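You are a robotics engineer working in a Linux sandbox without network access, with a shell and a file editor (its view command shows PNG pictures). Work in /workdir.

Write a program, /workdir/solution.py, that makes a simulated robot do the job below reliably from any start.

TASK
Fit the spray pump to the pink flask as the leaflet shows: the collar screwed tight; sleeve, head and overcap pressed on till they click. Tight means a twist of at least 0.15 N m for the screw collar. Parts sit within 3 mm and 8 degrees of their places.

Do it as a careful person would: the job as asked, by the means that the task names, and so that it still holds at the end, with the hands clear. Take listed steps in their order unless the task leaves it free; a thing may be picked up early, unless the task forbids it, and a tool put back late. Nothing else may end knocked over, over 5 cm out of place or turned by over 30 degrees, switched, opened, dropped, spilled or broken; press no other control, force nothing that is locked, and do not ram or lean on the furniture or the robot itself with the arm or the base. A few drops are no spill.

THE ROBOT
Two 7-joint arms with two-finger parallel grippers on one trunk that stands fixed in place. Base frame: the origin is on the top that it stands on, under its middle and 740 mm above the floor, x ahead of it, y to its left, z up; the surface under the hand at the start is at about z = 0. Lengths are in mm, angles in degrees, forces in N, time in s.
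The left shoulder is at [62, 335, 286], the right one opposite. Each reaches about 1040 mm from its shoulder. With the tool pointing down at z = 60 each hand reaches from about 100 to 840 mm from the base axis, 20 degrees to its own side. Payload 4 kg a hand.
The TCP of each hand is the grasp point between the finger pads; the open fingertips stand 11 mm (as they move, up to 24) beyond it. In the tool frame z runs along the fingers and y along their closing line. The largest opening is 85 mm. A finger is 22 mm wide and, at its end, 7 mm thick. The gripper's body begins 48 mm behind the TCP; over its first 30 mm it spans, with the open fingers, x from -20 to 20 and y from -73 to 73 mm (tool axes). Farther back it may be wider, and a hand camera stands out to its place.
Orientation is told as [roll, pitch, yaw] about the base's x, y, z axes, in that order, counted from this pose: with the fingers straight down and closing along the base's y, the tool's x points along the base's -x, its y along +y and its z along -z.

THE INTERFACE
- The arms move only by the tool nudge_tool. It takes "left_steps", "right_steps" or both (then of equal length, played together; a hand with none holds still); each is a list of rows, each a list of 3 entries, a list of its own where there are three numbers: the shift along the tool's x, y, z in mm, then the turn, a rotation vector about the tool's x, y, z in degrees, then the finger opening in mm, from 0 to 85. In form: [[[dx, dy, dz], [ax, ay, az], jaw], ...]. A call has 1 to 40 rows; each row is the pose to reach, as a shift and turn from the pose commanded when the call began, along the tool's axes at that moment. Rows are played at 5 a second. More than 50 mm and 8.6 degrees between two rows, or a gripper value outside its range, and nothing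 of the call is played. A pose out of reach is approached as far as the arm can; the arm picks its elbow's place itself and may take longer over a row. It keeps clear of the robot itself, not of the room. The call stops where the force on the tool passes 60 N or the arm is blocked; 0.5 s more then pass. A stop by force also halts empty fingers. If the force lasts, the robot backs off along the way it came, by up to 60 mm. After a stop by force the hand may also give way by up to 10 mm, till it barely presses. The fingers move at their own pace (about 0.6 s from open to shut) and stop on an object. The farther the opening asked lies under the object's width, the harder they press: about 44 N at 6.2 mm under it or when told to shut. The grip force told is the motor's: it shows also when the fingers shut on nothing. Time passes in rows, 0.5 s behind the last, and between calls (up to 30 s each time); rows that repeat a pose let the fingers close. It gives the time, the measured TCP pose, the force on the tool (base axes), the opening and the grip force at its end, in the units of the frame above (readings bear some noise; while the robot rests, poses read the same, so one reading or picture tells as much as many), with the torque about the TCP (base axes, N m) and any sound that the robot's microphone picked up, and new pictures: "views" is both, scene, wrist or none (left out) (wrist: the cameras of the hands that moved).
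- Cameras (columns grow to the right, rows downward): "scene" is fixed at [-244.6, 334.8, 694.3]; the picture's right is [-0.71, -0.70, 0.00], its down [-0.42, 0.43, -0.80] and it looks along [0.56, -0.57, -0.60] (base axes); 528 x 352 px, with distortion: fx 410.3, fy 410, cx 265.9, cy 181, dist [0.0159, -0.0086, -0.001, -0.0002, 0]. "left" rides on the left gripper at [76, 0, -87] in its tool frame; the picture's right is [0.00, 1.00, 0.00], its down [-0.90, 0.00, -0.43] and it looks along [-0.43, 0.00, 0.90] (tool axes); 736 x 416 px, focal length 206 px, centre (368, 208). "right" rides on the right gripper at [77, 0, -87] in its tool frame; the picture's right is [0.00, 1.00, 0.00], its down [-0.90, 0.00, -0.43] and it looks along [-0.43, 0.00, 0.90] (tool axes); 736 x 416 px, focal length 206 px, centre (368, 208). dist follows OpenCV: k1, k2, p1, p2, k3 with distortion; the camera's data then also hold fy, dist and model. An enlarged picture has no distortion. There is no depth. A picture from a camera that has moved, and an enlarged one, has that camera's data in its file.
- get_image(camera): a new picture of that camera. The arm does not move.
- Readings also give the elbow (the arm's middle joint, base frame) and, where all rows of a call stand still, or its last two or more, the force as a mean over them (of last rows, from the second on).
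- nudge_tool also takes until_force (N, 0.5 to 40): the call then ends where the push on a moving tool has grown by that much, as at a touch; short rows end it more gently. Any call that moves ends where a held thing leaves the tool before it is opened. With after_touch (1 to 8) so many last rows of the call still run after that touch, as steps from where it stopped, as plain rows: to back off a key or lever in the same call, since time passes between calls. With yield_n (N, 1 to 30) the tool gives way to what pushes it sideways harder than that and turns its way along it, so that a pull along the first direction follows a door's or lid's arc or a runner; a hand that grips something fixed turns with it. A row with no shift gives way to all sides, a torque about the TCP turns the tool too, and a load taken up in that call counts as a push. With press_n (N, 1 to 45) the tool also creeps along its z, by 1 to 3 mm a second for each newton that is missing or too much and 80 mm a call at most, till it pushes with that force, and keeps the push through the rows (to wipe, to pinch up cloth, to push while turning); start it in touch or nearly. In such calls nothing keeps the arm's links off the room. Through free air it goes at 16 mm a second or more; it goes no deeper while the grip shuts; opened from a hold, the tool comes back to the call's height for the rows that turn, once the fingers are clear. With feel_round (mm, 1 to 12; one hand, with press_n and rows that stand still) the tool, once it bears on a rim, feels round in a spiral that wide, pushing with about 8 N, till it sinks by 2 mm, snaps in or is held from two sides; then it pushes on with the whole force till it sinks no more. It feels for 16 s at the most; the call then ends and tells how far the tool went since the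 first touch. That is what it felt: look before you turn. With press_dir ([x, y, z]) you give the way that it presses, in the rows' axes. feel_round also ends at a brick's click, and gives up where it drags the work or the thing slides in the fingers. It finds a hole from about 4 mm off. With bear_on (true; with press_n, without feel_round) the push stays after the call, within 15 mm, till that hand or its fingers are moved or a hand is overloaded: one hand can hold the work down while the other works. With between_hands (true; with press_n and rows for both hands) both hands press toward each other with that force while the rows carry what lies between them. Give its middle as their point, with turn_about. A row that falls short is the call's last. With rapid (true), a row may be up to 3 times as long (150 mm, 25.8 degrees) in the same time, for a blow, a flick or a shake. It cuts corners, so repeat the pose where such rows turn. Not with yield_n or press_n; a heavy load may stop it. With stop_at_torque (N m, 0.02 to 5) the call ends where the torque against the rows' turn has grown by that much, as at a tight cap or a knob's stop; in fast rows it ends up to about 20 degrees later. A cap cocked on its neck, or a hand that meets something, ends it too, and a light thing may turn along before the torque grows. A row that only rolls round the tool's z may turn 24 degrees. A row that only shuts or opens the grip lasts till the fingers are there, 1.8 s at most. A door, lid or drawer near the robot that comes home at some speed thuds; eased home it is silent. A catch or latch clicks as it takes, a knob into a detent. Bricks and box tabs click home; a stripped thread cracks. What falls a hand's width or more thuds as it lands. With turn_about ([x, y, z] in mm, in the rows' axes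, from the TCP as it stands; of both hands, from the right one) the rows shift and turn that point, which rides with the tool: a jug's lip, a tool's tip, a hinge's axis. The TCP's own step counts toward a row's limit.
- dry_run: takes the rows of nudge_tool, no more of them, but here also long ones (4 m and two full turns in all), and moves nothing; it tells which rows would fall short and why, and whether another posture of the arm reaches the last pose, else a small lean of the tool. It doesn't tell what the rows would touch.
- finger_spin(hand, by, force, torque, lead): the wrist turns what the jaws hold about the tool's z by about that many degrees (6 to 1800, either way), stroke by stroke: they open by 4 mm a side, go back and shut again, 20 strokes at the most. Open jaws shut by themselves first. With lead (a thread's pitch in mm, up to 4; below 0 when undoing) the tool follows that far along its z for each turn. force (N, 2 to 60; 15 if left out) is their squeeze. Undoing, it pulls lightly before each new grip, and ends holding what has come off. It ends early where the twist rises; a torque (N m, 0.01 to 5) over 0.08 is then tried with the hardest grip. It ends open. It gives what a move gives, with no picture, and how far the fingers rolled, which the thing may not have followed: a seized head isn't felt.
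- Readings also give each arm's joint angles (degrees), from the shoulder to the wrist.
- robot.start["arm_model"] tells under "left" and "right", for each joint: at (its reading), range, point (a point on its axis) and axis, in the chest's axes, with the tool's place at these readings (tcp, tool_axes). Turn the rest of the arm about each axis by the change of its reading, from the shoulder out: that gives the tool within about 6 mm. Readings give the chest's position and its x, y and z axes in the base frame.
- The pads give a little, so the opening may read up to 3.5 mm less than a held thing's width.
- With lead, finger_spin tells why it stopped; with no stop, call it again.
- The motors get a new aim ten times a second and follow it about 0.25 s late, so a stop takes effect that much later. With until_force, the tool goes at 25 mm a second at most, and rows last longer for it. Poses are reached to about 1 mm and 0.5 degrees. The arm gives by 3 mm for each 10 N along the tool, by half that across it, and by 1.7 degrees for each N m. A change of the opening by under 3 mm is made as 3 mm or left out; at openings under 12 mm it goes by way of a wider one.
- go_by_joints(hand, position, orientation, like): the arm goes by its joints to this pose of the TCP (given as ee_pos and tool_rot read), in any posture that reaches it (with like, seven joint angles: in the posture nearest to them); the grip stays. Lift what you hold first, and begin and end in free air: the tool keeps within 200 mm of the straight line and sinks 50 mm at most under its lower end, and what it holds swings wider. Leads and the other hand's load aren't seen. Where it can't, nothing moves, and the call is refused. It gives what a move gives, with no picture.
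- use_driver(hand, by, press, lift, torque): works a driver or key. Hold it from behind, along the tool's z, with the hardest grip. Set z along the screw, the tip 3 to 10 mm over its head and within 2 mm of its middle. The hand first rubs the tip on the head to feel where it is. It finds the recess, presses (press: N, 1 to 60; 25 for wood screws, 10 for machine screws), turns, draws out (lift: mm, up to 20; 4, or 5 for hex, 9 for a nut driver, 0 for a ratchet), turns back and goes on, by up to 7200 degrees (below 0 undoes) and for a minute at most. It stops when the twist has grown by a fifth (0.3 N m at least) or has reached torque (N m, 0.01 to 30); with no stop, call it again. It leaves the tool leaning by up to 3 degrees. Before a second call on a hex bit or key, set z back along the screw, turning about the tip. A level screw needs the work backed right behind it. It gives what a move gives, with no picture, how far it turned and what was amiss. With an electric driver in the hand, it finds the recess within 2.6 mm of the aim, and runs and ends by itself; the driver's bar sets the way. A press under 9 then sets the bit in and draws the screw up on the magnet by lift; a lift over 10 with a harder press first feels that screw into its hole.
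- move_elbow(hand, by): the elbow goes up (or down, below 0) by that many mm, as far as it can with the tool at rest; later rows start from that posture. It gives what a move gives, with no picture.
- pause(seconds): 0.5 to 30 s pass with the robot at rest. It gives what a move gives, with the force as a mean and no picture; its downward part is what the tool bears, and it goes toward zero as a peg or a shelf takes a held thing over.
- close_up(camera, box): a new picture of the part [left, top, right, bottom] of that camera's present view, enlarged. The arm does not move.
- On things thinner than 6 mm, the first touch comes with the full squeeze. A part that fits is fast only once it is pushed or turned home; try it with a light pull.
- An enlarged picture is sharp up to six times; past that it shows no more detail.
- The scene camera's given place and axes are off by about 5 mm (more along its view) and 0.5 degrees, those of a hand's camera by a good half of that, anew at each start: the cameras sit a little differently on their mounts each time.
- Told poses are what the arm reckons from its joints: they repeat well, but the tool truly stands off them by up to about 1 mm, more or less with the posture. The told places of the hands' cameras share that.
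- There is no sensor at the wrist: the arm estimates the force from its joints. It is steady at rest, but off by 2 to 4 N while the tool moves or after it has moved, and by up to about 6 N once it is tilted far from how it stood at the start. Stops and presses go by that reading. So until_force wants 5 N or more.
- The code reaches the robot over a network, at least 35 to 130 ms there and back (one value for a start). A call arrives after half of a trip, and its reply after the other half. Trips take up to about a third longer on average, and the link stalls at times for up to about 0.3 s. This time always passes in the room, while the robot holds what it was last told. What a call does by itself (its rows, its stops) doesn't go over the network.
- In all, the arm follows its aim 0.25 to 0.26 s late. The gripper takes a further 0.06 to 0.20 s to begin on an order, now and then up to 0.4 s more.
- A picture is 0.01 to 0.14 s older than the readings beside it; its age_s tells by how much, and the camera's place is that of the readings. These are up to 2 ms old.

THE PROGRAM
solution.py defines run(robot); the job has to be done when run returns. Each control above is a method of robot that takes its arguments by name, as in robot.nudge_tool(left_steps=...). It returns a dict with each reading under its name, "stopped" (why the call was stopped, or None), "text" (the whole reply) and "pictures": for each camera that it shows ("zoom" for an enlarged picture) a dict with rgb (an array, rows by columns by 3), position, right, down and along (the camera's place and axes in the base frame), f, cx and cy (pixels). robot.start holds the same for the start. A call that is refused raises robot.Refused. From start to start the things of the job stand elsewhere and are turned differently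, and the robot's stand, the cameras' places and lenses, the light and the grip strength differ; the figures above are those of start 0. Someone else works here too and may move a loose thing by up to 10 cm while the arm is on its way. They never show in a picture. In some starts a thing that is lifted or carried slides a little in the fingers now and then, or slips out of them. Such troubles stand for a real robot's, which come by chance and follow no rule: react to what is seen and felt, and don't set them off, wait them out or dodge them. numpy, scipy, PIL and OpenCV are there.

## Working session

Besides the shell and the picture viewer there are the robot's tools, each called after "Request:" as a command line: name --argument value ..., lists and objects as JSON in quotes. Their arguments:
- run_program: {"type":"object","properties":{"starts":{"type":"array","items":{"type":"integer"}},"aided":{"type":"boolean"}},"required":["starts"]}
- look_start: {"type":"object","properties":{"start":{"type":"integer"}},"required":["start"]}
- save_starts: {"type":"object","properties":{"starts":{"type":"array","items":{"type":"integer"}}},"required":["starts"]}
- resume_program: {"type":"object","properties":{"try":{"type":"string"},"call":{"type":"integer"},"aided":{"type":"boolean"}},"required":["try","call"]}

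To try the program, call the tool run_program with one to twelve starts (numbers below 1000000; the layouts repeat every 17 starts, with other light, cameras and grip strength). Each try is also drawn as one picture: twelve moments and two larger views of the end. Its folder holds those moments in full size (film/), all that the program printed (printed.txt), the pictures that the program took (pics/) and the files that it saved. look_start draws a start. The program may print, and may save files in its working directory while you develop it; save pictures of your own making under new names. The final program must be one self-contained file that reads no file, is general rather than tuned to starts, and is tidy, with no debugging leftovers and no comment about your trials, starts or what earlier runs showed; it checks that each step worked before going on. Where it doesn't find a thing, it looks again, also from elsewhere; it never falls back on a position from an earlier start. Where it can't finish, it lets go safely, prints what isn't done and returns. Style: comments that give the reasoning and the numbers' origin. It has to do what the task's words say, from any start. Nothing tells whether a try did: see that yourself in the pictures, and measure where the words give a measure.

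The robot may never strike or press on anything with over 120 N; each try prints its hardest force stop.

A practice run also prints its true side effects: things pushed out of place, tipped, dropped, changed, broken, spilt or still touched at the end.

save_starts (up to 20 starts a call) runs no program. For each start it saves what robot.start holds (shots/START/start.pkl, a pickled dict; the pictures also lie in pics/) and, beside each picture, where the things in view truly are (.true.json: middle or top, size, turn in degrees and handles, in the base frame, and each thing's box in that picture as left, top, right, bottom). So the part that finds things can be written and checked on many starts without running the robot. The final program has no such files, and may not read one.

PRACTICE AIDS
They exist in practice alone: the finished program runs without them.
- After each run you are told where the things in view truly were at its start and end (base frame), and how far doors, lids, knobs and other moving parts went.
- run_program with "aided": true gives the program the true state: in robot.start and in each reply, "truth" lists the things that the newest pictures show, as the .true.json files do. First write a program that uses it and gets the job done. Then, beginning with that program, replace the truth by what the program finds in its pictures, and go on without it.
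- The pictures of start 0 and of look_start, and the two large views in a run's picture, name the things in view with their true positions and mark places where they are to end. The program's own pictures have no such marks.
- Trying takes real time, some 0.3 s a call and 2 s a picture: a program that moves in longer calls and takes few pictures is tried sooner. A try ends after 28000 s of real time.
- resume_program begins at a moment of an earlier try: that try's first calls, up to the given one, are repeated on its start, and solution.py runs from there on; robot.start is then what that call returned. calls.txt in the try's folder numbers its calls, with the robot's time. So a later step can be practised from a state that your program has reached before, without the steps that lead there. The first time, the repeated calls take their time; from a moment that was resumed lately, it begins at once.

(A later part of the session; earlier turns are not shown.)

Request:
run_program --starts '[62,57,61,41,71,69,80,54,55,59,73,82]' --aided true

```text
start 62: the program ran to its end; ended at 1568 s after 849 calls; force stops 0; side effects: none; picture: runs/037_start62/film.png
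truly, at the start (base frame, mm): neck seal middle [337.0, 322.0, 5.0], turned 33.0 degrees; pump body middle [218.0, 333.0, 54.0], turned -111.0 degrees; pump spring middle [387.0, 58.0, 9.0], turned 91.0 degrees; pump piston middle [169.0, 204.0, 30.0], turned -111.0 degrees; screw collar middle [233.0, 81.0, 13.0], turned 3.0 degrees; collar sleeve middle [203.0, -192.0, 11.0], turned -81.0 degrees; spray head middle [327.0, -9.0, 6.0], turned -90.0 degrees; spray overcap middle [381.0, -181.0, 21.0], turned 74.0 degrees; square spray flask middle [300.0, 50.0, 58.0], turned -90.0 degrees; leaflet middle [559.0, 26.0, 133.0], turned -98.0 degrees; pump holder middle [194.0, 269.0, 41.0], turned -111.0 degrees; closure holder middle [250.0, -194.0, 9.0], turned -115.0 degrees
truly, at the end (base frame, mm): neck seal middle [300.0, 50.0, 105.0], turned 170.0 degrees; pump spring middle [300.0, 50.0, 95.0], turned 82.0 degrees; screw collar middle [300.0, 50.0, 107.0], turned -149.0 degrees; collar sleeve middle [300.0, 50.0, 106.0], turned -106.0 degrees; spray head middle [360.0, -163.0, 6.0], turned 55.0 degrees; spray overcap middle [381.0, -181.0, 21.0], turned 74.0 degrees
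Trying again, as the left hand did not get where it should (the held thing left the tool).
Trying again, as the left hand did not get where it should (the held thing left the tool).
Trying again, as there is no way to take the head.
Trying again, as there is no way to take the head.
Trying again, as there is no way to take the head.
Trying again, as there is no way to take the head.
Trying again, as there is no way to take the head.
Trying again, as there is no way to take the head.
Trying again, as there is no way to take the head.
Stopped, as the head does not go home. Not fitted: head, overcap.

start 57: the program ran to its end; ended at 1439 s after 889 calls; force stops 0; side effects: none; picture: runs/037_start57/film.png
truly, at the start (base frame, mm): neck seal middle [217.0, -10.0, 5.0], turned -89.0 degrees; pump body middle [116.0, 53.0, 54.0], turned -77.0 degrees; pump spring middle [194.0, 120.0, 9.0], turned -30.0 degrees; pump piston middle [146.0, -82.0, 30.0], turned -77.0 degrees; screw collar middle [188.0, -206.0, 13.0], turned 122.0 degrees; collar sleeve middle [163.0, -273.0, 11.0], turned 159.0 degrees; spray head middle [328.0, 13.0, 7.0], turned 14.0 degrees; spray overcap middle [323.0, -350.0, 21.0], turned -151.0 degrees; leaflet middle [490.0, -6.0, 133.0], turned -85.0 degrees; closure holder middle [240.0, -320.0, 9.0], turned -90.0 degrees; square spray flask middle [250.0, -100.0, 58.0], turned -90.0 degrees; pump holder middle [131.0, -14.0, 41.0], turned -77.0 degrees
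truly, at the end (base frame, mm): collar sleeve middle [250.0, -100.0, 106.0], turned 179.0 degrees; spray head middle [251.0, -101.0, 132.0], turned -89.0 degrees; spray overcap middle [253.0, -104.0, 129.0], turned -104.0 degrees
Trying again, as the right hand did not get where it should (the held thing left the tool).
Stopped, as the overcap is nowhere to be seen. Not fitted: overcap.

start 61: the program ran to its end; ended at 1138 s after 760 calls; force stops 0; side effects: none; picture: runs/037_start61/film.png
truly, at the start (base frame, mm): neck seal middle [320.0, 74.0, 5.0], turned 131.0 degrees; pump body middle [317.0, 301.0, 54.0], turned -90.0 degrees; pump spring middle [287.0, -141.0, 9.0], turned 36.0 degrees; pump piston middle [318.0, 162.0, 30.0], turned -90.0 degrees; screw collar middle [322.0, -66.0, 13.0], turned -99.0 degrees; collar sleeve middle [418.0, 17.0, 11.0], turned -93.0 degrees; spray head middle [325.0, -259.0, 7.0], turned -173.0 degrees; spray overcap middle [345.0, -388.0, 21.0], turned -139.0 degrees; square spray flask middle [350.0, 0.0, 58.0], turned -90.0 degrees; leaflet middle [623.0, -72.0, 133.0], turned -87.0 degrees; closure holder middle [363.0, -217.0, 9.0], turned -93.0 degrees; pump holder middle [317.0, 232.0, 41.0], turned -90.0 degrees
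truly, at the end (base frame, mm): neck seal middle [350.0, 0.0, 105.0], turned 67.0 degrees; pump body middle [350.0, 0.0, 66.0], turned -122.0 degrees; pump spring middle [350.0, 1.0, 95.0], turned 54.0 degrees; screw collar middle [350.0, 0.0, 107.0], turned 140.0 degrees; collar sleeve middle [350.0, 0.0, 106.0], turned -124.0 degrees; spray head middle [350.0, 0.0, 132.0], turned -90.0 degrees; spray overcap middle [350.0, 0.0, 124.0], turned -78.0 degrees; pump holder middle [317.0, 232.0, 41.0], turned -90.0 degrees; closure holder middle [363.0, -217.0, 9.0], turned -93.0 degrees

start 41: the program ran to its end; ended at 1267 s after 842 calls; force stops 0; side effects: none; picture: runs/037_start41/film.png
truly, at the start (base frame, mm): neck seal middle [577.0, 37.0, 5.0], turned 99.0 degrees; pump body middle [875.0, -22.0, 54.0], turned -174.0 degrees; screw collar middle [715.0, 51.0, 13.0], turned -129.0 degrees; collar sleeve middle [524.0, -108.0, 11.0], turned -102.0 degrees; spray head middle [526.0, -12.0, 7.0], turned -124.0 degrees; spray overcap middle [291.0, -110.0, 21.0], turned -158.0 degrees; leaflet middle [587.0, -255.0, 133.0], turned 176.0 degrees; square spray flask middle [600.0, -50.0, 58.0], turned 180.0 degrees; closure holder middle [380.0, -40.0, 9.0], turned -180.0 degrees
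truly, at the end (base frame, mm): neck seal middle [601.0, -50.0, 105.0], turned 88.0 degrees; pump body middle [601.0, -49.0, 66.0], turned -126.0 degrees; screw collar middle [600.0, -50.0, 107.0], turned 38.0 degrees; collar sleeve middle [600.0, -50.0, 106.0], turned -133.0 degrees; spray head middle [600.0, -50.0, 132.0], turned 180.0 degrees; spray overcap middle [600.0, -50.0, 124.0], turned -129.0 degrees; leaflet middle [587.0, -255.0, 133.0], turned 176.0 degrees

start 71: the program ran to its end; ended at 1138 s after 736 calls; force stops 0; side effects: none; picture: runs/037_start71/film.png
truly, at the start (base frame, mm): neck seal middle [276.0, 174.0, 5.0], turned -76.0 degrees; pump body middle [359.0, 375.0, 54.0], turned -107.0 degrees; pump spring middle [374.0, 272.0, 3.0], turned -53.0 degrees; pump piston middle [319.0, 242.0, 30.0], turned -107.0 degrees; screw collar middle [247.0, -146.0, 13.0], turned 54.0 degrees; collar sleeve middle [424.0, -194.0, 11.0], turned -171.0 degrees; spray head middle [430.0, -14.0, 7.0], turned 78.0 degrees; spray overcap middle [276.0, -14.0, 21.0], turned 139.0 degrees; closure holder middle [340.0, -170.0, 9.0], turned -90.0 degrees; pump holder middle [339.0, 309.0, 41.0], turned -107.0 degrees; square spray flask middle [350.0, 50.0, 58.0], turned -90.0 degrees; leaflet middle [580.0, 71.0, 133.0], turned -98.0 degrees
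truly, at the end (base frame, mm): neck seal middle [350.0, 51.0, 105.0], turned -88.0 degrees; pump body middle [351.0, 51.0, 66.0], turned -147.0 degrees; screw collar middle [350.0, 51.0, 107.0], turned -115.0 degrees; collar sleeve middle [350.0, 51.0, 106.0], turned -121.0 degrees; spray head middle [351.0, 51.0, 132.0], turned -89.0 degrees; spray overcap middle [350.0, 51.0, 124.0], turned 128.0 degrees; pump holder middle [339.0, 309.0, 41.0], turned -107.0 degrees; leaflet middle [580.0, 71.0, 133.0], turned -98.0 degrees; closure holder middle [340.0, -170.0, 9.0], turned -90.0 degrees

start 69: the program ran to its end; ended at 1289 s after 810 calls; force stops 0; side effects: none; picture: runs/037_start69/film.png
truly, at the start (base frame, mm): neck seal middle [326.0, 252.0, 5.0], turned 110.0 degrees; pump body middle [261.0, 320.0, 54.0], turned -111.0 degrees; pump spring middle [157.0, 71.0, 9.0], turned 103.0 degrees; pump piston middle [210.0, 192.0, 30.0], turned -111.0 degrees; screw collar middle [211.0, 112.0, 13.0], turned -135.0 degrees; collar sleeve middle [222.0, -91.0, 11.0], turned 104.0 degrees; spray head middle [154.0, -4.0, 7.0], turned 14.0 degrees; spray overcap middle [173.0, -216.0, 21.0], turned 50.0 degrees; square spray flask middle [250.0, 0.0, 58.0], turned -90.0 degrees; leaflet middle [508.0, 131.0, 133.0], turned -82.0 degrees; closure holder middle [240.0, -220.0, 9.0], turned -90.0 degrees; pump holder middle [236.0, 257.0, 41.0], turned -111.0 degrees
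truly, at the end (base frame, mm): neck seal middle [250.0, 0.0, 105.0], turned 107.0 degrees; pump body middle [251.0, 0.0, 66.0], turned -160.0 degrees; pump piston middle [251.0, 0.0, 118.0], turned 106.0 degrees; screw collar middle [250.0, 0.0, 107.0], turned 33.0 degrees; collar sleeve middle [250.0, 0.0, 106.0], turned 110.0 degrees; spray overcap middle [250.0, 0.0, 124.0], turned 45.0 degrees; leaflet middle [508.0, 131.0, 133.0], turned -82.0 degrees; pump holder middle [236.0, 257.0, 41.0], turned -111.0 degrees
Trying again, as there is no way to carry the part.

start 80: the program ran to its end; ended at 1139 s after 791 calls; force stops 0; side effects: none; picture: runs/037_start80/film.png
truly, at the start (base frame, mm): neck seal middle [423.0, 7.0, 5.0], turned -148.0 degrees; pump body middle [394.0, 350.0, 54.0], turned -127.0 degrees; pump spring middle [251.0, -23.0, 9.0], turned -84.0 degrees; pump piston middle [310.0, 240.0, 30.0], turned -127.0 degrees; screw collar middle [337.0, -254.0, 14.0], turned 105.0 degrees; collar sleeve middle [416.0, 56.0, 11.0], turned -68.0 degrees; spray head middle [252.0, -264.0, 7.0], turned 161.0 degrees; spray overcap middle [356.0, -54.0, 18.0], turned -6.0 degrees; leaflet middle [615.0, 19.0, 133.0], turned -83.0 degrees; square spray flask middle [350.0, 50.0, 58.0], turned -90.0 degrees; closure holder middle [367.0, -184.0, 9.0], turned -71.0 degrees; pump holder middle [352.0, 296.0, 41.0], turned -127.0 degrees
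truly, at the end (base frame, mm): neck seal middle [350.0, 49.0, 105.0], turned -143.0 degrees; pump body middle [350.0, 50.0, 66.0], turned -176.0 degrees; pump spring middle [350.0, 50.0, 95.0], turned -42.0 degrees; pump piston middle [350.0, 50.0, 118.0], turned -68.0 degrees; screw collar middle [350.0, 50.0, 107.0], turned 162.0 degrees; collar sleeve middle [350.0, 50.0, 106.0], turned -73.0 degrees; spray head middle [350.0, 50.0, 132.0], turned -87.0 degrees; spray overcap middle [350.0, 50.0, 124.0], turned -93.0 degrees; pump holder middle [352.0, 296.0, 41.0], turned -127.0 degrees; closure holder middle [367.0, -184.0, 9.0], turned -71.0 degrees

start 54: the program ran to its end; ended at 1313 s after 875 calls; force stops 0; side effects: none; picture: runs/037_start54/film.png
truly, at the start (base frame, mm): neck seal middle [276.0, 174.0, 5.0], turned -76.0 degrees; pump body middle [360.0, 375.0, 54.0], turned -107.0 degrees; pump piston middle [319.0, 242.0, 30.0], turned -107.0 degrees; screw collar middle [247.0, -146.0, 13.0], turned 54.0 degrees; collar sleeve middle [424.0, -194.0, 11.0], turned -171.0 degrees; spray head middle [430.0, -14.0, 7.0], turned 78.0 degrees; spray overcap middle [276.0, -14.0, 21.0], turned 139.0 degrees; pump holder middle [339.0, 309.0, 41.0], turned -107.0 degrees; square spray flask middle [350.0, 50.0, 58.0], turned -90.0 degrees; closure holder middle [340.0, -170.0, 9.0], turned -90.0 degrees; leaflet middle [580.0, 71.0, 133.0], turned -98.0 degrees
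truly, at the end (base frame, mm): neck seal middle [350.0, 50.0, 105.0], turned -92.0 degrees; pump body middle [350.0, 50.0, 66.0], turned -146.0 degrees; screw collar middle [350.0, 50.0, 107.0], turned -110.0 degrees; collar sleeve middle [350.0, 50.0, 106.0], turned -122.0 degrees; spray head middle [349.0, 50.0, 132.0], turned -88.0 degrees; spray overcap middle [350.0, 50.0, 124.0], turned 129.0 degrees; pump holder middle [339.0, 309.0, 41.0], turned -107.0 degrees; leaflet middle [580.0, 71.0, 133.0], turned -98.0 degrees; closure holder middle [340.0, -170.0, 9.0], turned -90.0 degrees
Trying again, as the head has been moved.

start 55: the program ran to its end; ended at 1290 s after 827 calls; force stops 0; side effects: none; picture: runs/037_start55/film.png
truly, at the start (base frame, mm): neck seal middle [370.0, 267.0, 5.0], turned 78.0 degrees; pump body middle [207.0, 300.0, 54.0], turned -74.0 degrees; pump spring middle [330.0, 294.0, 9.0], turned -178.0 degrees; pump piston middle [244.0, 167.0, 30.0], turned -74.0 degrees; screw collar middle [221.0, 80.0, 13.0], turned 73.0 degrees; collar sleeve middle [232.0, -293.0, 11.0], turned 112.0 degrees; spray head middle [341.0, 55.0, 7.0], turned -102.0 degrees; spray overcap middle [360.0, -150.0, 21.0], turned 70.0 degrees; square spray flask middle [300.0, 0.0, 58.0], turned -90.0 degrees; leaflet middle [546.0, 104.0, 133.0], turned -95.0 degrees; closure holder middle [290.0, -220.0, 9.0], turned -90.0 degrees; pump holder middle [225.0, 234.0, 41.0], turned -74.0 degrees
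truly, at the end (base frame, mm): neck seal middle [300.0, 0.0, 105.0], turned 60.0 degrees; pump body middle [299.0, 0.0, 66.0], turned -116.0 degrees; pump piston middle [299.0, 0.0, 118.0], turned -39.0 degrees; screw collar middle [300.0, 0.0, 107.0], turned -131.0 degrees; collar sleeve middle [300.0, 0.0, 106.0], turned 172.0 degrees; spray head middle [300.0, 0.0, 131.0], turned -89.0 degrees; spray overcap middle [300.0, 0.0, 124.0], turned 90.0 degrees; leaflet middle [546.0, 104.0, 133.0], turned -95.0 degrees; closure holder middle [290.0, -220.0, 9.0], turned -90.0 degrees
Trying again, as the sleeve has been moved.

start 59: the program ran to its end; ended at 1206 s after 767 calls; force stops 0; side effects: none; picture: runs/037_start59/film.png
truly, at the start (base frame, mm): neck seal middle [350.0, 291.0, 5.0], turned -102.0 degrees; pump body middle [271.0, 376.0, 54.0], turned -84.0 degrees; pump piston middle [285.0, 238.0, 30.0], turned -84.0 degrees; screw collar middle [221.0, -308.0, 13.0], turned -126.0 degrees; collar sleeve middle [368.0, 14.0, 11.0], turned 71.0 degrees; spray head middle [246.0, -196.0, 7.0], turned -146.0 degrees; spray overcap middle [218.0, -71.0, 21.0], turned -63.0 degrees; leaflet middle [591.0, 29.0, 133.0], turned -96.0 degrees; closure holder middle [290.0, -170.0, 9.0], turned -90.0 degrees; square spray flask middle [300.0, 50.0, 58.0], turned -90.0 degrees; pump holder middle [278.0, 308.0, 41.0], turned -84.0 degrees
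truly, at the end (base frame, mm): neck seal middle [301.0, 49.0, 105.0], turned -145.0 degrees; pump piston middle [301.0, 50.0, 118.0], turned 2.0 degrees; collar sleeve middle [300.0, 50.0, 106.0], turned 55.0 degrees; spray overcap middle [300.0, 50.0, 124.0], turned -44.0 degrees; pump holder middle [278.0, 308.0, 41.0], turned -84.0 degrees

start 73: the program ran to its end; ended at 1115 s after 730 calls; force stops 0; side effects: none; picture: runs/037_start73/film.png
truly, at the start (base frame, mm): neck seal middle [228.0, -76.0, 5.0], turned -111.0 degrees; pump body middle [205.0, 169.0, 54.0], turned -117.0 degrees; pump spring middle [359.0, 146.0, 9.0], turned -109.0 degrees; screw collar middle [388.0, -306.0, 17.0], turned -46.0 degrees; collar sleeve middle [218.0, -354.0, 11.0], turned 125.0 degrees; spray head middle [262.0, -399.0, 7.0], turned -40.0 degrees; spray overcap middle [235.0, -163.0, 21.0], turned -77.0 degrees; leaflet middle [547.0, -122.0, 133.0], turned -87.0 degrees; closure holder middle [342.0, -289.0, 9.0], turned -89.0 degrees; square spray flask middle [300.0, -50.0, 58.0], turned -90.0 degrees
truly, at the end (base frame, mm): pump spring middle [302.0, -51.0, 95.0], turned -114.0 degrees; screw collar middle [300.0, -50.0, 107.0], turned -59.0 degrees; collar sleeve middle [300.0, -50.0, 106.0], turned 180.0 degrees; spray overcap middle [300.0, -50.0, 124.0], turned -66.0 degrees; leaflet middle [547.0, -122.0, 133.0], turned -87.0 degrees; closure holder middle [342.0, -289.0, 9.0], turned -89.0 degrees

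start 82: the program ran to its end; ended at 1137 s after 736 calls; force stops 0; side effects: none; picture: runs/037_start82/film.png
truly, at the start (base frame, mm): neck seal middle [410.0, 323.0, 5.0], turned -106.0 degrees; pump body middle [308.0, 314.0, 54.0], turned -76.0 degrees; pump piston middle [341.0, 179.0, 30.0], turned -76.0 degrees; screw collar middle [288.0, 111.0, 13.0], turned 103.0 degrees; collar sleeve middle [278.0, -239.0, 11.0], turned 123.0 degrees; spray head middle [429.0, 13.0, 7.0], turned -92.0 degrees; spray overcap middle [340.0, -116.0, 19.0], turned 104.0 degrees; square spray flask middle [350.0, 50.0, 58.0], turned -90.0 degrees; leaflet middle [556.0, 148.0, 133.0], turned -88.0 degrees; closure holder middle [436.0, -188.0, 9.0], turned -71.0 degrees; pump holder middle [324.0, 247.0, 41.0], turned -76.0 degrees
truly, at the end (base frame, mm): neck seal middle [351.0, 50.0, 105.0], turned -104.0 degrees; pump body middle [350.0, 50.0, 66.0], turned -100.0 degrees; pump piston middle [350.0, 50.0, 118.0], turned 161.0 degrees; screw collar middle [350.0, 50.0, 107.0], turned -126.0 degrees; collar sleeve middle [350.0, 50.0, 106.0], turned 150.0 degrees; spray head middle [350.0, 50.0, 132.0], turned -91.0 degrees; spray overcap middle [350.0, 50.0, 124.0], turned -137.0 degrees; leaflet middle [556.0, 148.0, 133.0], turned -88.0 degrees; pump holder middle [325.0, 247.0, 41.0], turned -76.0 degrees; closure holder middle [436.0, -188.0, 9.0], turned -71.0 degrees
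```

```bash
cd /workdir; t=$(grep -m1 "install sleeve" runs/037_start62/log.txt | awk '{print $1}'); W=200 dev/L 037_start62 $t 9999 'dry_run|recognise|colour|rehome|fit_in|nozzle_in|YAW' | head -42
```

```text
 1069 [638] inspect sleeve -> <[300.82 49.1 94.52] ax[-0 -0 1.]> T[300, 50, 106] tilt0 z[95, 117] 
 1069 [638] install sleeve -> None T[300, 50, 106] tilt0 z[95, 117] cpu10
 1082 [646] examine head [327.5 -10.14 7 ] -> <[320.01 -8.41 6.5 ] ax[1 0 0.]> T[327, -9, 6] tilt90 z[-2, 14] yaw-90.0 cpu3
 1082 [646] pick NONE head 0 2
 1082 [646] pick NONE head 0 1
 1117 [653] sharpen left head <[320.01 -8.41 6.5 ] ax[1 0 0.]> -> <[320.12 -10.22 6.5 ] ax[1 -0 0.]> T[327, -9, 6] tilt90 z[-2, 14] yaw-90.0 
 1134 [664] take head G(left held<[-0 7 22.94] ax[0 -1 0.]> spin12 open24) -> None w14.0 ([326.9 -14.6 65.6] t12.1 y-90) T[327, -9, 43] tilt91 z[35, 51] yaw-92.0 
 1134 [664] INJECT head [0 0 0.] <[0.87 6.52 22.72] ax[-0 -1 -0.]>
 1139 [666] carry left [72] 45 -> ([450.71 409.07 29.2 ] t0.2 y10) 
 1149 [672] ! nudge_tool stopped in row 4 (left hand): the force on the tool changed by as much as was asked; the commanded pose now lies on the row's line, as far along as the tool got
 1152 [674] set_down left head [72] -> None T[451, 408, 6] tilt90 z[-2, 14] yaw9.0 
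 1157 [680] examine head [451.16 408.85 6.9 ] -> <[452.82 400.53 6.5 ] ax[-0.16 0.99 -0 ]> T[451, 408, 6] tilt90 z[-2, 14] yaw9.0 cpu3
 1167 [684] sharpen left head <[452.82 400.53 6.5 ] ax[-0.16 0.99 -0 ]> -> <[452.99 400.5 6.5 ] ax[-0.17 0.99 -0 ]> T[451, 408, 6] tilt90 z[-2, 14] yaw9.0 
 1177 [689] take head G(left held<[13 0 19.8] ax[-1 0 -0.]> spin0 open23) -> None w12.4 ([451.3 413.7 63.9] t0.2 y-80) T[452, 408, 44] tilt90 z[36, 52] yaw10.0 
 1177 [689] INJECT head [-0 0 0.] <[13.16 0.33 20.15] ax[-1 0 -0.]>
 1181 [691] ! nudge_tool heard: thud | stopped in row 17 (left hand): the held thing left the tool; the commanded pose is now the measured one
 1181 [691] carry left [108] 24.00 RAISED Trouble('the left hand did not get where it should (the held thing left the tool)')
 1181 [691] PRINT Trying again, as the left hand did not get where it should (the held thing left the tool).
 1188 [695] withdraw -> None 
 1195 [701] examine head [361.7 155.9 10 ] -> None T[360, -163, 6] tilt90 z[-2, 14] yaw55.0 cpu3
 1195 [715] look NONE left [71.56 634.72 0 ]
 1261 [768] survey -> None flask[301.11 49.7 269.99] walls[299.19 44.08 273.4 ] leaflet[557.56 41.64 262 ] pump holder[195.41 268.39 249.24] closure holder[250.87 -193.45 245.43]
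 1280 [777] examine head [359.3 -161.56 7 ] -> <[366.89 -166.63 6.5 ] ax[-0.82 0.57 0 ]> T[360, -163, 6] tilt90 z[-2, 14] yaw55.0 cpu6
 1280 [777] pick NONE head 0 2
 1280 [777] pick NONE head 0 1
 1280 [777] pick NONE head 90 1
 1280 [777] pick NONE head 180 1
 1280 [777] PRINT Trying again, as there is no way to take the head.
 1314 [781] withdraw -> None 
 1321 [787] examine head [361.13 -162.66 6.5 ] -> <[366.67 -166.98 6.5 ] ax[-0.82 0.57 0 ]> T[360, -163, 6] tilt90 z[-2, 14] yaw55.0 
 1321 [787] pick NONE head 0 2
 1321 [787] pick NONE head 0 1
 1321 [787] pick NONE head 90 1
 1321 [787] pick NONE head 180 1
 1321 [787] PRINT Trying again, as there is no way to take the head.
 1356 [791] withdraw -> None 
 1364 [797] examine head [360.92 -162.99 6.5 ] -> <[366.71 -167.11 6.5 ] ax[-0.82 0.57 0 ]> T[360, -163, 6] tilt90 z[-2, 14] yaw55.0 
 1364 [797] pick NONE head 0 2
 1364 [797] pick NONE head 0 1
 1364 [797] pick NONE head 90 1
 1364 [797] pick NONE head 180 1
 1364 [797] PRINT Trying again, as there is no way to take the head.
```

```bash
cd /workdir; t=$(grep -m1 "install head" runs/037_start57/log.txt | awk '{print $1}'); W=220 dev/L 037_start57 $t 9999 'dry_run|rehome|fit_in|nozzle_in' | head -60
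```

```text
 1058 [662] nozzle <[251.64 -100.53 124.94] ax[0 -0.02 1 ]> 179.81 -> -182.37 T[250, -100, 132] tilt1 z[125, 140] yaw-92.0 
 1058 [662] install head -> None T[250, -100, 132] tilt1 z[125, 140] yaw-92.0 cpu14
 1070 [670] recognise -> [A(239 0.76 <[323.1 -349.34 0.01] ax[-0 -0 1.]>) A(190 0.63 <[323.11 -349.43 39.72] ax[0 0 -1.]>)] T[323, -350, 21] tilt0 z[0, 41] 
 1070 [670] colour 0.64 support 0.76
 1070 [670] examine overcap [318.8 -347.21 19 ] -> <[323.1 -349.34 0 ] ax[-0 -0 1.]> T[323, -350, 21] tilt0 z[0, 41] 
 1076 [674] sharpen right overcap <[323.1 -349.34 0 ] ax[-0 -0 1.]> -> <[322.94 -349.52 -0 ] ax[-0 -0 1.]> T[323, -350, 21] tilt0 z[0, 41] 
 1092 [684] take overcap G(right held<[11.34 0 58.38] ax[-0.26 0 -0.97]> spin264 open47) -> None w36.7 ([326.9 -349.8 96.2] t14.9 y-6) T[324, -349, 58] tilt0 z[37, 79] 
 1092 [684] INJECT overcap [2.33 0 8.72] <[12.19 0.15 57.71] ax[-0.26 0 -0.97]>
 1092 [686] YAW pump piston -148.0 [250, -100, 118] 2
 1092 [686] YAW spray head -89.0 [251, -101, 132] 3
 1096 [686] ! nudge_tool stopped in row 17 (right hand): the held thing left the tool; the commanded pose is now the measured one
 1096 [686] carry right [36] 47.70 RAISED Trouble('the right hand did not get where it should (the held thing left the tool)')
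 1096 [686] PRINT Trying again, as the right hand did not get where it should (the held thing left the tool).
 1103 [690] withdraw -> None 
 1110 [696] recognise -> [A(32 0.68 <[281.36 -107.25 26.32] ax[-0.9 0 0.43]>) A(11 0.47 <[244.05 -107.42 43.79] ax[0.9 -0 -0.44]>)] T[253, -104, 129] tilt16 z[102, 156] cpu7
 1110 [696] colour 0.00 support 0.68
 1110 [696] examine overcap [251.8 -97.5 10 ] -> None T[253, -104, 129] tilt16 z[102, 156] cpu7
 1153 [724] survey -> None flask[250.37 -99.89 269.98] walls[247.67 -101.23 266.82] leaflet[485.99 -27.35 275.39] pump holder[131.33 -14.32 282.59] closure holder[240.37 -319.75 270.06]
 1164 [730] recognise -> [A(-58 0.12 <[299.98 -150.95 21.21] ax[0.42 0.91 -0 ]>) A(-73 0.11 <[317.36 -113.78 22.64] ax[-0.4 -0.92 0 ]>)] T[253, -104, 129] tilt16 z[102, 156] 
 1164 [730] examine overcap [318.04 -146.96 19 ] -> None T[253, -104, 129] tilt16 z[102, 156] cpu3
 1173 [736] recognise -> [A(-26 0.22 <[251.35 -188.85 21.1 ] ax[0.04 0.99 0.1 ]>) A(-34 0.20 <[253.02 -148.81 25.17] ax[-0.05 -1 -0.08]>)] T[253, -104, 129] tilt16 z[102, 156] cpu6
 1173 [736] examine overcap [258.61 -184.36 19 ] -> None T[253, -104, 129] tilt16 z[102, 156] cpu7
 1245 [795] survey -> None flask[250.4 -99.72 270.01] walls[247.67 -101.23 266.82] leaflet[485.99 -27.35 275.39] pump holder[132.24 -13.99 282.5 ] closure holder[240.56 -319.5 270.09]
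 1261 [801] recognise -> [A(30 0.40 <[213.52 -131.28 22.41] ax[1 0.02 -0 ]>) A(29 0.45 <[254.61 -129.82 19.33] ax[-1 -0.01 0 ]>)] T[253, -104, 129] tilt16 z[102, 156] cpu13
 1278 [804] recognise -> [A(53 0.43 <[214.11 -126.22 18.55] ax[1 -0.01 -0 ]>) A(43 0.45 <[254.42 -126.68 18.97] ax[-1 0.01 0 ]>)] T[253, -104, 129] tilt16 z[102, 156] cpu17
 1278 [804] examine overcap [229.2 -141.37 54 ] -> None T[253, -104, 129] tilt16 z[102, 156] cpu31
 1342 [833] survey -> None flask[250.64 -99.91 269.82] walls[247.67 -101.23 266.82] leaflet[485.99 -27.35 275.39] pump holder[132.75 -14.15 282.48] closure holder[240.46 -319.88 270.08]
 1352 [839] recognise -> [A(-24 0.20 <[224.73 -185.64 19.63] ax[0.02 1 -0 ]>) A(-36 0.17 <[224.52 -144.55 17.91] ax[-0.01 -1 0 ]>)] T[253, -104, 129] tilt16 z[102, 156] cpu3
 1352 [839] examine overcap [214.82 -171.33 19 ] -> None T[253, -104, 129] tilt16 z[102, 156] cpu4
 1364 [845] recognise -> [A(-28 0.22 <[172.83 -72.81 20.01] ax[0.97 0.21 0.08]>) A(-63 0.12 <[212.42 -63.31 25.1 ] ax[-0.97 -0.21 -0.07]>)] T[253, -104, 129] tilt16 z[102, 156] 
 1364 [845] examine overcap [195.96 -69.39 19 ] -> None T[253, -104, 129] tilt16 z[102, 156] cpu3
 1402 [873] survey -> None flask[250.36 -100.03 270 ] walls[247.67 -101.23 266.82] leaflet[485.99 -27.35 275.39] pump holder[131.23 -14.41 282.58] closure holder[240.61 -319.72 270.08]
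 1413 [879] recognise -> [A(-12 0.25 <[267.38 -86.46 54.05] ax[1 -0 -0.]>) A(-29 0.21 <[310.57 -85.95 52.93] ax[-1 0 0.]>)] T[253, -104, 129] tilt16 z[102, 156] cpu5
 1413 [879] examine overcap [294.81 -82.48 19 ] -> None T[253, -104, 129] tilt16 z[102, 156] cpu5
 1424 [885] recognise -> [A(-23 0.23 <[251.87 -188.91 21.31] ax[0.03 1 0.09]>) A(-40 0.18 <[253.07 -148.92 24.83] ax[-0.03 -1 -0.06]>)] T[253, -104, 129] tilt16 z[102, 156] cpu6
 1424 [885] examine overcap [258.76 -184.24 19 ] -> None T[253, -104, 129] tilt16 z[102, 156] cpu7
 1424 [885] install overcap RAISED Missing('the overcap is nowhere to be seen') T[253, -104, 129] tilt16 z[102, 156]
 1424 [885] PRINT Stopped, as the overcap is nowhere to be seen. Not fitted: overcap.
 1439 [889] withdraw -> None 
 1439 [889] END cpu 186.534172393
```

```bash
cd /workdir; sed -n '1,/^def slid/p' src/37_parts.py; sed -n '/^COLOURS/,/^def place_fixture/p' src/35_finding.py | head -80
```

```text
def blobs(view, part, wood):
    """Where the part's colour shows, as pairs of a misfit in size and a point.
    Whatever lies on the view's solids is left out, and wood may bear the part."""
    height, width = view.rgb.shape[:2]
    if "covered" not in view.cache:
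        pixels = np.stack(np.meshgrid(np.arange(2, width, 4), np.arange(2, height, 4)), -1)
        covered = view.hidden(view.on_level(pixels.reshape(-1, 2), 1)).reshape(pixels.shape[:2])
        covered = cv2.dilate(covered.astype(np.uint8), np.ones((3, 3), np.uint8))
        view.cache["covered"] = cv2.resize(covered, (width, height), interpolation=cv2.INTER_NEAREST) > 0
    mask = (coloured(view, part.colour) & ~view.cache["covered"]).astype(np.uint8)
    # Close the gaps between the spring's turns, then wipe out the fringes of edges.
    brush = disc(view, view.on_level((width / 2, height / 2), 0), 2.5)
    mask = cv2.morphologyEx(cv2.morphologyEx(mask, cv2.MORPH_CLOSE, brush), cv2.MORPH_OPEN, brush)
    _, labels, stats, middles = cv2.connectedComponentsWithStats(mask)
    ground = coloured(view, "table") | coloured(view, "wood")
    shape, found = part.shape, []
    for label, (area, pixel) in enumerate(zip(stats[1:, cv2.CC_STAT_AREA], middles[1:]), 1):
        above = min(shape.radius, shape.middle)
        sight = view.on_level(pixel, np.arange(100, above, -1.0)[:, None])
        borne = [box.distance(sight - above * UP) < 0 for box in wood]
        point = sight[np.argmax(np.any(borne + [np.arange(len(sight)) == len(sight) - 1], axis=0))]
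        size = area / view.scale(point) ** 2 * (view.ray(pixel) @ view.axes[:, 2])
        misfit = abs(np.log(size / np.sqrt(shape.area * np.pi * shape.radius ** 2)))
        # A part has table or wood all round it. Shade and glare, which have no colour
        # either, lie against something else.
        near = cv2.dilate((labels == label).astype(np.uint8), brush)
        rim = cv2.dilate(near, brush, iterations=2) > near
        misfit += (4 if part.colour in PALE else 1) * (1 - ground[rim].sum() / (rim.sum() + 1))
        if misfit < 3:
            found.append((misfit, point))
    return found


def sightings(views, parts, wood, within):
    """For each part, the places within a box where it may be, the likeliest first."""
    seen = {part: [(misfit, point) for view in views for misfit, point in blobs(view, part, wood)
                   if within.distance(point) < 0] for part in parts}
    places = {}
    # The plainest parts choose first, and the others are unlikely to lie in the same place.
    for part in sorted(parts, key=lambda part: (PALE.get(part.colour, 0),
                                                min((misfit for misfit, _ in seen[part]), default=0))):
        found = [(misfit + 2 * any(np.linalg.norm((point - spots[0])[:2]) < other.shape.radius + 8
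                                   for other, spots in places.items() if spots), point)
                 for misfit, point in seen[part]]
        places[part] = []
        for _, point in sorted(found, key=lambda entry: entry[0]):
            if all(np.linalg.norm(point - known) > 20 for known in places[part]):
                places[part].append(point)
    return places


def for_fitting(part, view, point):
    """The view to fit a part in. For the spring, its thin wire is made into a solid."""
    if part is not SPRING:
        return view
    image = cv2.GaussianBlur(np.sqrt(view.rgb.astype(np.float32) + 4), (0, 0), 1.0)
    brush = disc(view, point, 2.6)
    thin = cv2.morphologyEx(image, cv2.MORPH_CLOSE, brush) - cv2.morphologyEx(image, cv2.MORPH_OPEN, brush)
    return view.repainted((14 * np.tanh(np.linalg.norm(thin, axis=2, keepdims=True) / 4)) ** 2 * np.ones(3))


def settled(views, piece, tips):
    """A piece that is about right, fitted to the views. tips tells by how many degrees
    it may be off: turned about the vertical, and tipped."""
    reach = max(piece.size / 2 * np.radians(max(tips)), 0.5)
    for reaches in ((reach, 0.7 * reach), (0.7, 0.5, 0.4, 0.3)):
        piece, _ = search(views, piece, grid(2, 2, 2, step=0.3))
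        piece = nudged(piece, refine(lambda x: [(view, nudged(piece, x)) for view in views],
                                     [2, 2, 2, *tips], reaches=reaches))
    return piece


Answer = namedtuple("Answer", "score support piece")


def recognise(part, views, point, levels):
    """How the part lies near a point, with its lowest spot on one of the levels: the
    best answer, and then the one that has it turned end for end."""
    shape = part.shape
    views = [for_fitting(part, view, point) for view in views]
    coarse = float(np.clip(Piece(shape, point).size / 45, 0.35, 0.9))

    def answer(piece, tips):
        piece = settled(views, piece, tips)
        share, score = support(views, piece)
        # A part that stands or lies flat is likelier than one that leans, and the
        # spring's vague outline is little proof of a lean.
        return Answer(score + (0.3 if part is SPRING else 0.12) * abs(score) * (tips[1] < 1), share, piece), tips

    def answers(axes, tips):
        tried = []
        for axis in axes:
            piece = Piece(shape, point - shape.middle * axis, axis)
            for drop in np.array(levels) - piece.rings(24)[:, 2].min():
                tried.append(search(views, piece.shifted(drop * UP), grid(18, 18, 0, step=coarse), coarse))
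        return [answer(piece, tips) for piece, _ in sorted(tried, key=lambda entry: -entry[1])[:4]]

    found = answers([UP, -UP], (0.02, 0.02))
    if max(entry.support for entry, _ in found) < 0.6:
        found += answers([heading(bearing) for bearing in range(0, 360, 8)], (5, 0.02))
        found += answers([heading(bearing, elevation) for elevation in range(-83, 84, 11)
                          for bearing in np.arange(0, 360, 11 / np.cos(np.radians(elevation)))], (6, 6))
    best, tips = max(found, key=lambda entry: entry[0].score)
    flipped, _ = answer(best.piece.flipped(), tips)
    return sorted([best, flipped], key=lambda entry: -entry.score)


def colour_share(part, views, piece):
    """How much of what shows of a piece has the part's colour, or glares."""
    shape, shares = piece.shape, []
    middles = Shape(np.column_stack([(shape.start + shape.end) / 2 + 0.2 * shape.normal, shape.weight]))
    points = Piece(middles, piece.foot, piece.axis).rings(24)
    for view in views:
        mask = coloured(view, part.colour) | (view.rgb.min(2) > 225)
        values, inside = sampled(view, mask, points)
        shares += list(values[inside & ~view.behind([piece]).hidden(points)])
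    return np.mean(shares) if shares else 0.0


def slid(views, held, axes):
COLOURS = {
    "table": ((-0.3, 0.16), (-0.12, 0.12), (-3, 3)),
    "wood": ((0.47, 0.8), (-0.5, -0.2), (-3, 3)),
    "pink": ((0.58, 1.2), (0.02, 0.4), (-3, 3)),
    "crimson": ((0.75, 3), (0.08, 2), (-3, 3)),
    "red": ((0.85, 2), (-0.4, -0.04), (-3, 3)),
    "gold": ((-0.2, 1.1), (-3, -0.52), (-3, 3)),
    "blue": ((-0.5, 0.3), (0.2, 1), (-3, 3)),
    "white": ((0.2, 0.5), (-0.15, 0.13), (0.1, 3)),
    "black": ((0.2, 0.5), (-0.1, 0.13), (-3, 0.1)),
    "grey": ((0.16, 0.5), (-0.12, 0.13), (-3, 3)),
}
# The colourless ones, ranked by how easily they are mistaken.
PALE = {"black": 1, "white": 2, "grey": 3}


def tints(rgb):
    logs = np.log(cv2.GaussianBlur(rgb.astype(np.float32), (0, 0), 0.8) + 6)
    return np.dstack([logs[..., 0] - logs[..., 1], logs[..., 2] - logs[..., 1], logs.max(2)])


def table_tint(rgb):
    """The table's tint in a picture, or None if it shows too little of it."""
    tint = tints(rgb)
    teal = (tint[..., 0] < -0.18) & (np.abs(tint[..., 1]) < 0.2)
    return np.median(tint[teal], axis=0) if teal.mean() > 0.1 else None


def coloured(view, colour):
    if "tints" not in view.cache:
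        view.cache["tints"] = tints(view.rgb) - view.table
    low, high = np.array(COLOURS[colour]).T
    return ((view.cache["tints"] > low) & (view.cache["tints"] < high)).all(2)


def disc(view, point, millimetres):
    size = 2 * max(int(round(millimetres * view.scale(point) / 2)), 1) + 1
    return cv2.getStructuringElement(cv2.MORPH_ELLIPSE, (size, size))


def sampled(view, image, points):
    """An image's values where the points fall, and which of them fall on it."""
    pixels = view.project(points)
    inside = view.holds(pixels) & ((points - view.eye) @ view.axes[:, 2] > 1)
    values = np.zeros(len(points))
    values[inside] = map_coordinates(image.astype(np.float32, copy=False), pixels[inside].T[::-1], order=1)
    return values, inside


def evidence(view, colour):
    """Per pixel: 1 for the colour, -1 for bare table, and a little against for the rest."""
    if colour not in view.cache:
        if colour == "print":
            # Walls and floor are as white as the leaflet, but have no pink drawings.
            paper, ink = coloured(view, "white"), coloured(view, "pink")
            drawn = ink & (cv2.blur(paper.astype(np.float32), (25, 25)) > 0.3)
            near = cv2.distanceTransform((~drawn).astype(np.uint8), cv2.DIST_L2, 3) < 0.25 * view.focal
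            mask = near & ~coloured(view, "table") & ~coloured(view, "wood")
        else:
            mask = coloured(view, colour)
        marks = np.where(mask, 1, np.where(coloured(view, "table"), -1, -0.2))
        view.cache[colour] = cv2.GaussianBlur(marks.astype(np.float32), (0, 0), 1.5)
    return view.cache[colour]


def agreement(views, colour, points):
    """For each point, the mean evidence for a colour in the views that have it in the picture."""
    values, seen = np.sum([sampled(view, evidence(view, colour), points) for view in views], axis=0)
    return values / (seen + 0.3)


def place_fixture(fixture, views, area, taken=(), facing=None):
```

```bash
cd /workdir; cat src/35_finding.py | sed -n 1,153p
```

```text
# ---------------------------------------------------------------------------
# Telling things by colour and shape
# ---------------------------------------------------------------------------

# Ranges of log(red / green), log(blue / green) and log(brightness), each less
# that of the teal table. That takes out the light and the camera's colour cast.
COLOURS = {
    "table": ((-0.3, 0.16), (-0.12, 0.12), (-3, 3)),
    "wood": ((0.47, 0.8), (-0.5, -0.2), (-3, 3)),
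    "pink": ((0.58, 1.2), (0.02, 0.4), (-3, 3)),
    "crimson": ((0.75, 3), (0.08, 2), (-3, 3)),
    "red": ((0.85, 2), (-0.4, -0.04), (-3, 3)),
    "gold": ((-0.2, 1.1), (-3, -0.52), (-3, 3)),
    "blue": ((-0.5, 0.3), (0.2, 1), (-3, 3)),
    "white": ((0.2, 0.5), (-0.15, 0.13), (0.1, 3)),
    "black": ((0.2, 0.5), (-0.1, 0.13), (-3, 0.1)),
    "grey": ((0.16, 0.5), (-0.12, 0.13), (-3, 3)),
}
# The colourless ones, ranked by how easily they are mistaken.
PALE = {"black": 1, "white": 2, "grey": 3}


def tints(rgb):
    logs = np.log(cv2.GaussianBlur(rgb.astype(np.float32), (0, 0), 0.8) + 6)
    return np.dstack([logs[..., 0] - logs[..., 1], logs[..., 2] - logs[..., 1], logs.max(2)])


def table_tint(rgb):
    """The table's tint in a picture, or None if it shows too little of it."""
    tint = tints(rgb)
    teal = (tint[..., 0] < -0.18) & (np.abs(tint[..., 1]) < 0.2)
    return np.median(tint[teal], axis=0) if teal.mean() > 0.1 else None


def coloured(view, colour):
    if "tints" not in view.cache:
        view.cache["tints"] = tints(view.rgb) - view.table
    low, high = np.array(COLOURS[colour]).T
    return ((view.cache["tints"] > low) & (view.cache["tints"] < high)).all(2)


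def disc(view, point, millimetres):
    size = 2 * max(int(round(millimetres * view.scale(point) / 2)), 1) + 1
    return cv2.getStructuringElement(cv2.MORPH_ELLIPSE, (size, size))


def sampled(view, image, points):
    """An image's values where the points fall, and which of them fall on it."""
    pixels = view.project(points)
    inside = view.holds(pixels) & ((points - view.eye) @ view.axes[:, 2] > 1)
    values = np.zeros(len(points))
    values[inside] = map_coordinates(image.astype(np.float32, copy=False), pixels[inside].T[::-1], order=1)
    return values, inside


def evidence(view, colour):
    """Per pixel: 1 for the colour, -1 for bare table, and a little against for the rest."""
    if colour not in view.cache:
        if colour == "print":
            # Walls and floor are as white as the leaflet, but have no pink drawings.
            paper, ink = coloured(view, "white"), coloured(view, "pink")
            drawn = ink & (cv2.blur(paper.astype(np.float32), (25, 25)) > 0.3)
            near = cv2.distanceTransform((~drawn).astype(np.uint8), cv2.DIST_L2, 3) < 0.25 * view.focal
            mask = near & ~coloured(view, "table") & ~coloured(view, "wood")
        else:
            mask = coloured(view, colour)
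        marks = np.where(mask, 1, np.where(coloured(view, "table"), -1, -0.2))
        view.cache[colour] = cv2.GaussianBlur(marks.astype(np.float32), (0, 0), 1.5)
    return view.cache[colour]


def agreement(views, colour, points):
    """For each point, the mean evidence for a colour in the views that have it in the picture."""
    values, seen = np.sum([sampled(view, evidence(view, colour), points) for view in views], axis=0)
    return values / (seen + 0.3)


def place_fixture(fixture, views, area, taken=(), facing=None):
    """Where a fixture stands within an area of points (x, y), as (x, y, yaw), and how
    well that agrees with the views. It can't stand inside solids that are taken, and
    its front, toward -y, may have to face a point."""
    def merit(places, spacing):
        c, s = np.cos(np.radians(places[:, 2:])), np.sin(np.radians(places[:, 2:]))
        total = []
        for box, colour in fixture.faces:
            x, y, z = box.surface(spacing).T
            points = np.stack([places[:, :1] + c * x - s * y, places[:, 1:2] + s * x + c * y, 0 * c + z], -1)
            flat = points.reshape(-1, 3)
            value = agreement(views, colour, flat)
            for solid in taken:
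                value[solid.distance(flat) < 0] = -1
            total.append(value.reshape(len(places), -1).mean(1))
        return np.mean(total, axis=0)

    box, colour = fixture.faces[0]
    middles = agreement(views, colour, np.column_stack([area, np.full(len(area), box.centre[2])]))
    seeds = area[np.argsort(-middles)[:max(int((middles > 0.3).sum()), 1)]]
    places = np.array([(*seed, yaw) for seed in seeds for yaw in range(0, 360, 10)], float)
    if facing is not None:
        bearing = np.degrees(np.arctan2(*(places[:, :2] - facing[:2]).T[::-1]))
        places = places[np.abs(wrap(places[:, 2] + 90 - bearing)) < 70]
    size = box.half.max()
    rough, fits = merit(places, size / 2), []
    for _ in range(4):
        start = places[np.argmax(rough)]
        fit = minimize(lambda place: -merit(place[None], size / 6)[0], start, method="Nelder-Mead",
                       options=dict(initial_simplex=start + np.vstack([np.zeros(3), np.diag([6, 6, 4])]),
                                    xatol=0.2, fatol=1e-3))
        fits.append((-fit.fun, tuple(fit.x)))
        # The next start is a different answer, such as the same place turned end for end.
        rough[(np.linalg.norm(places[:, :2] - start[:2], axis=1) < size / 2)
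              & (np.abs(wrap(places[:, 2] - start[2])) < 45)] = -9
    score, place = max(fits)
    return np.array(place), score


def refine_fixture(fixture, views, place, off=5.0):
    """The place of a fixture to about half a millimetre, by the edges of its wooden blocks.
    It may be off by so many mm to begin with."""
    def scene(x):
        boxes = fixture.stood(*(place + x))
        return [(view.behind(other for other in boxes if other is not box), box)
                for view in views for box, (_, colour) in zip(boxes, fixture.faces) if colour == "wood"]

    return place + refine(scene, [off, off, off / 2], reaches=np.geomspace(1.2 * off, 0.9, 6))


def calibrate(views, rim):
    """A camera's error on its mount and the rim's place, from its pictures of the neck;
    None if too few of them agree."""
    seen = []
    for view in views:
        neck, _ = search([view], Piece(NECK, rim), grid(12, 12, 0, step=0.3))
        if support([view], neck)[0] > 0.33:
            seen.append((view, view.project(neck.foot)))
    # The mount is good to about 3 mm and 0.3 degrees, and each centre to 0.3 mm.
    spread = np.array([3, 3, 3, 0.3, 0.3, 0.3, 15, 15])

    def misses(x):
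        return np.array([(view.corrected(x[:6]).project(rim + [*x[6:], 0]) - pixel) / view.scale(rim)
                         for view, pixel in seen])

    while len(seen) >= 4:
        x = least_squares(lambda x: np.append(misses(x) / 0.3, x / spread), np.zeros(8), method="lm").x
        worst = np.linalg.norm(misses(x), axis=1)
        if worst.max() < 1:
            x = refine(lambda x: [(view.corrected(x[:6]), Piece(NECK, rim + [*x[6:], 0])) for view, _ in seen],
                       spread, x)
            return x[:6], rim + [*x[6:], 0]
        del seen[np.argmax(worst)]
    return None
```

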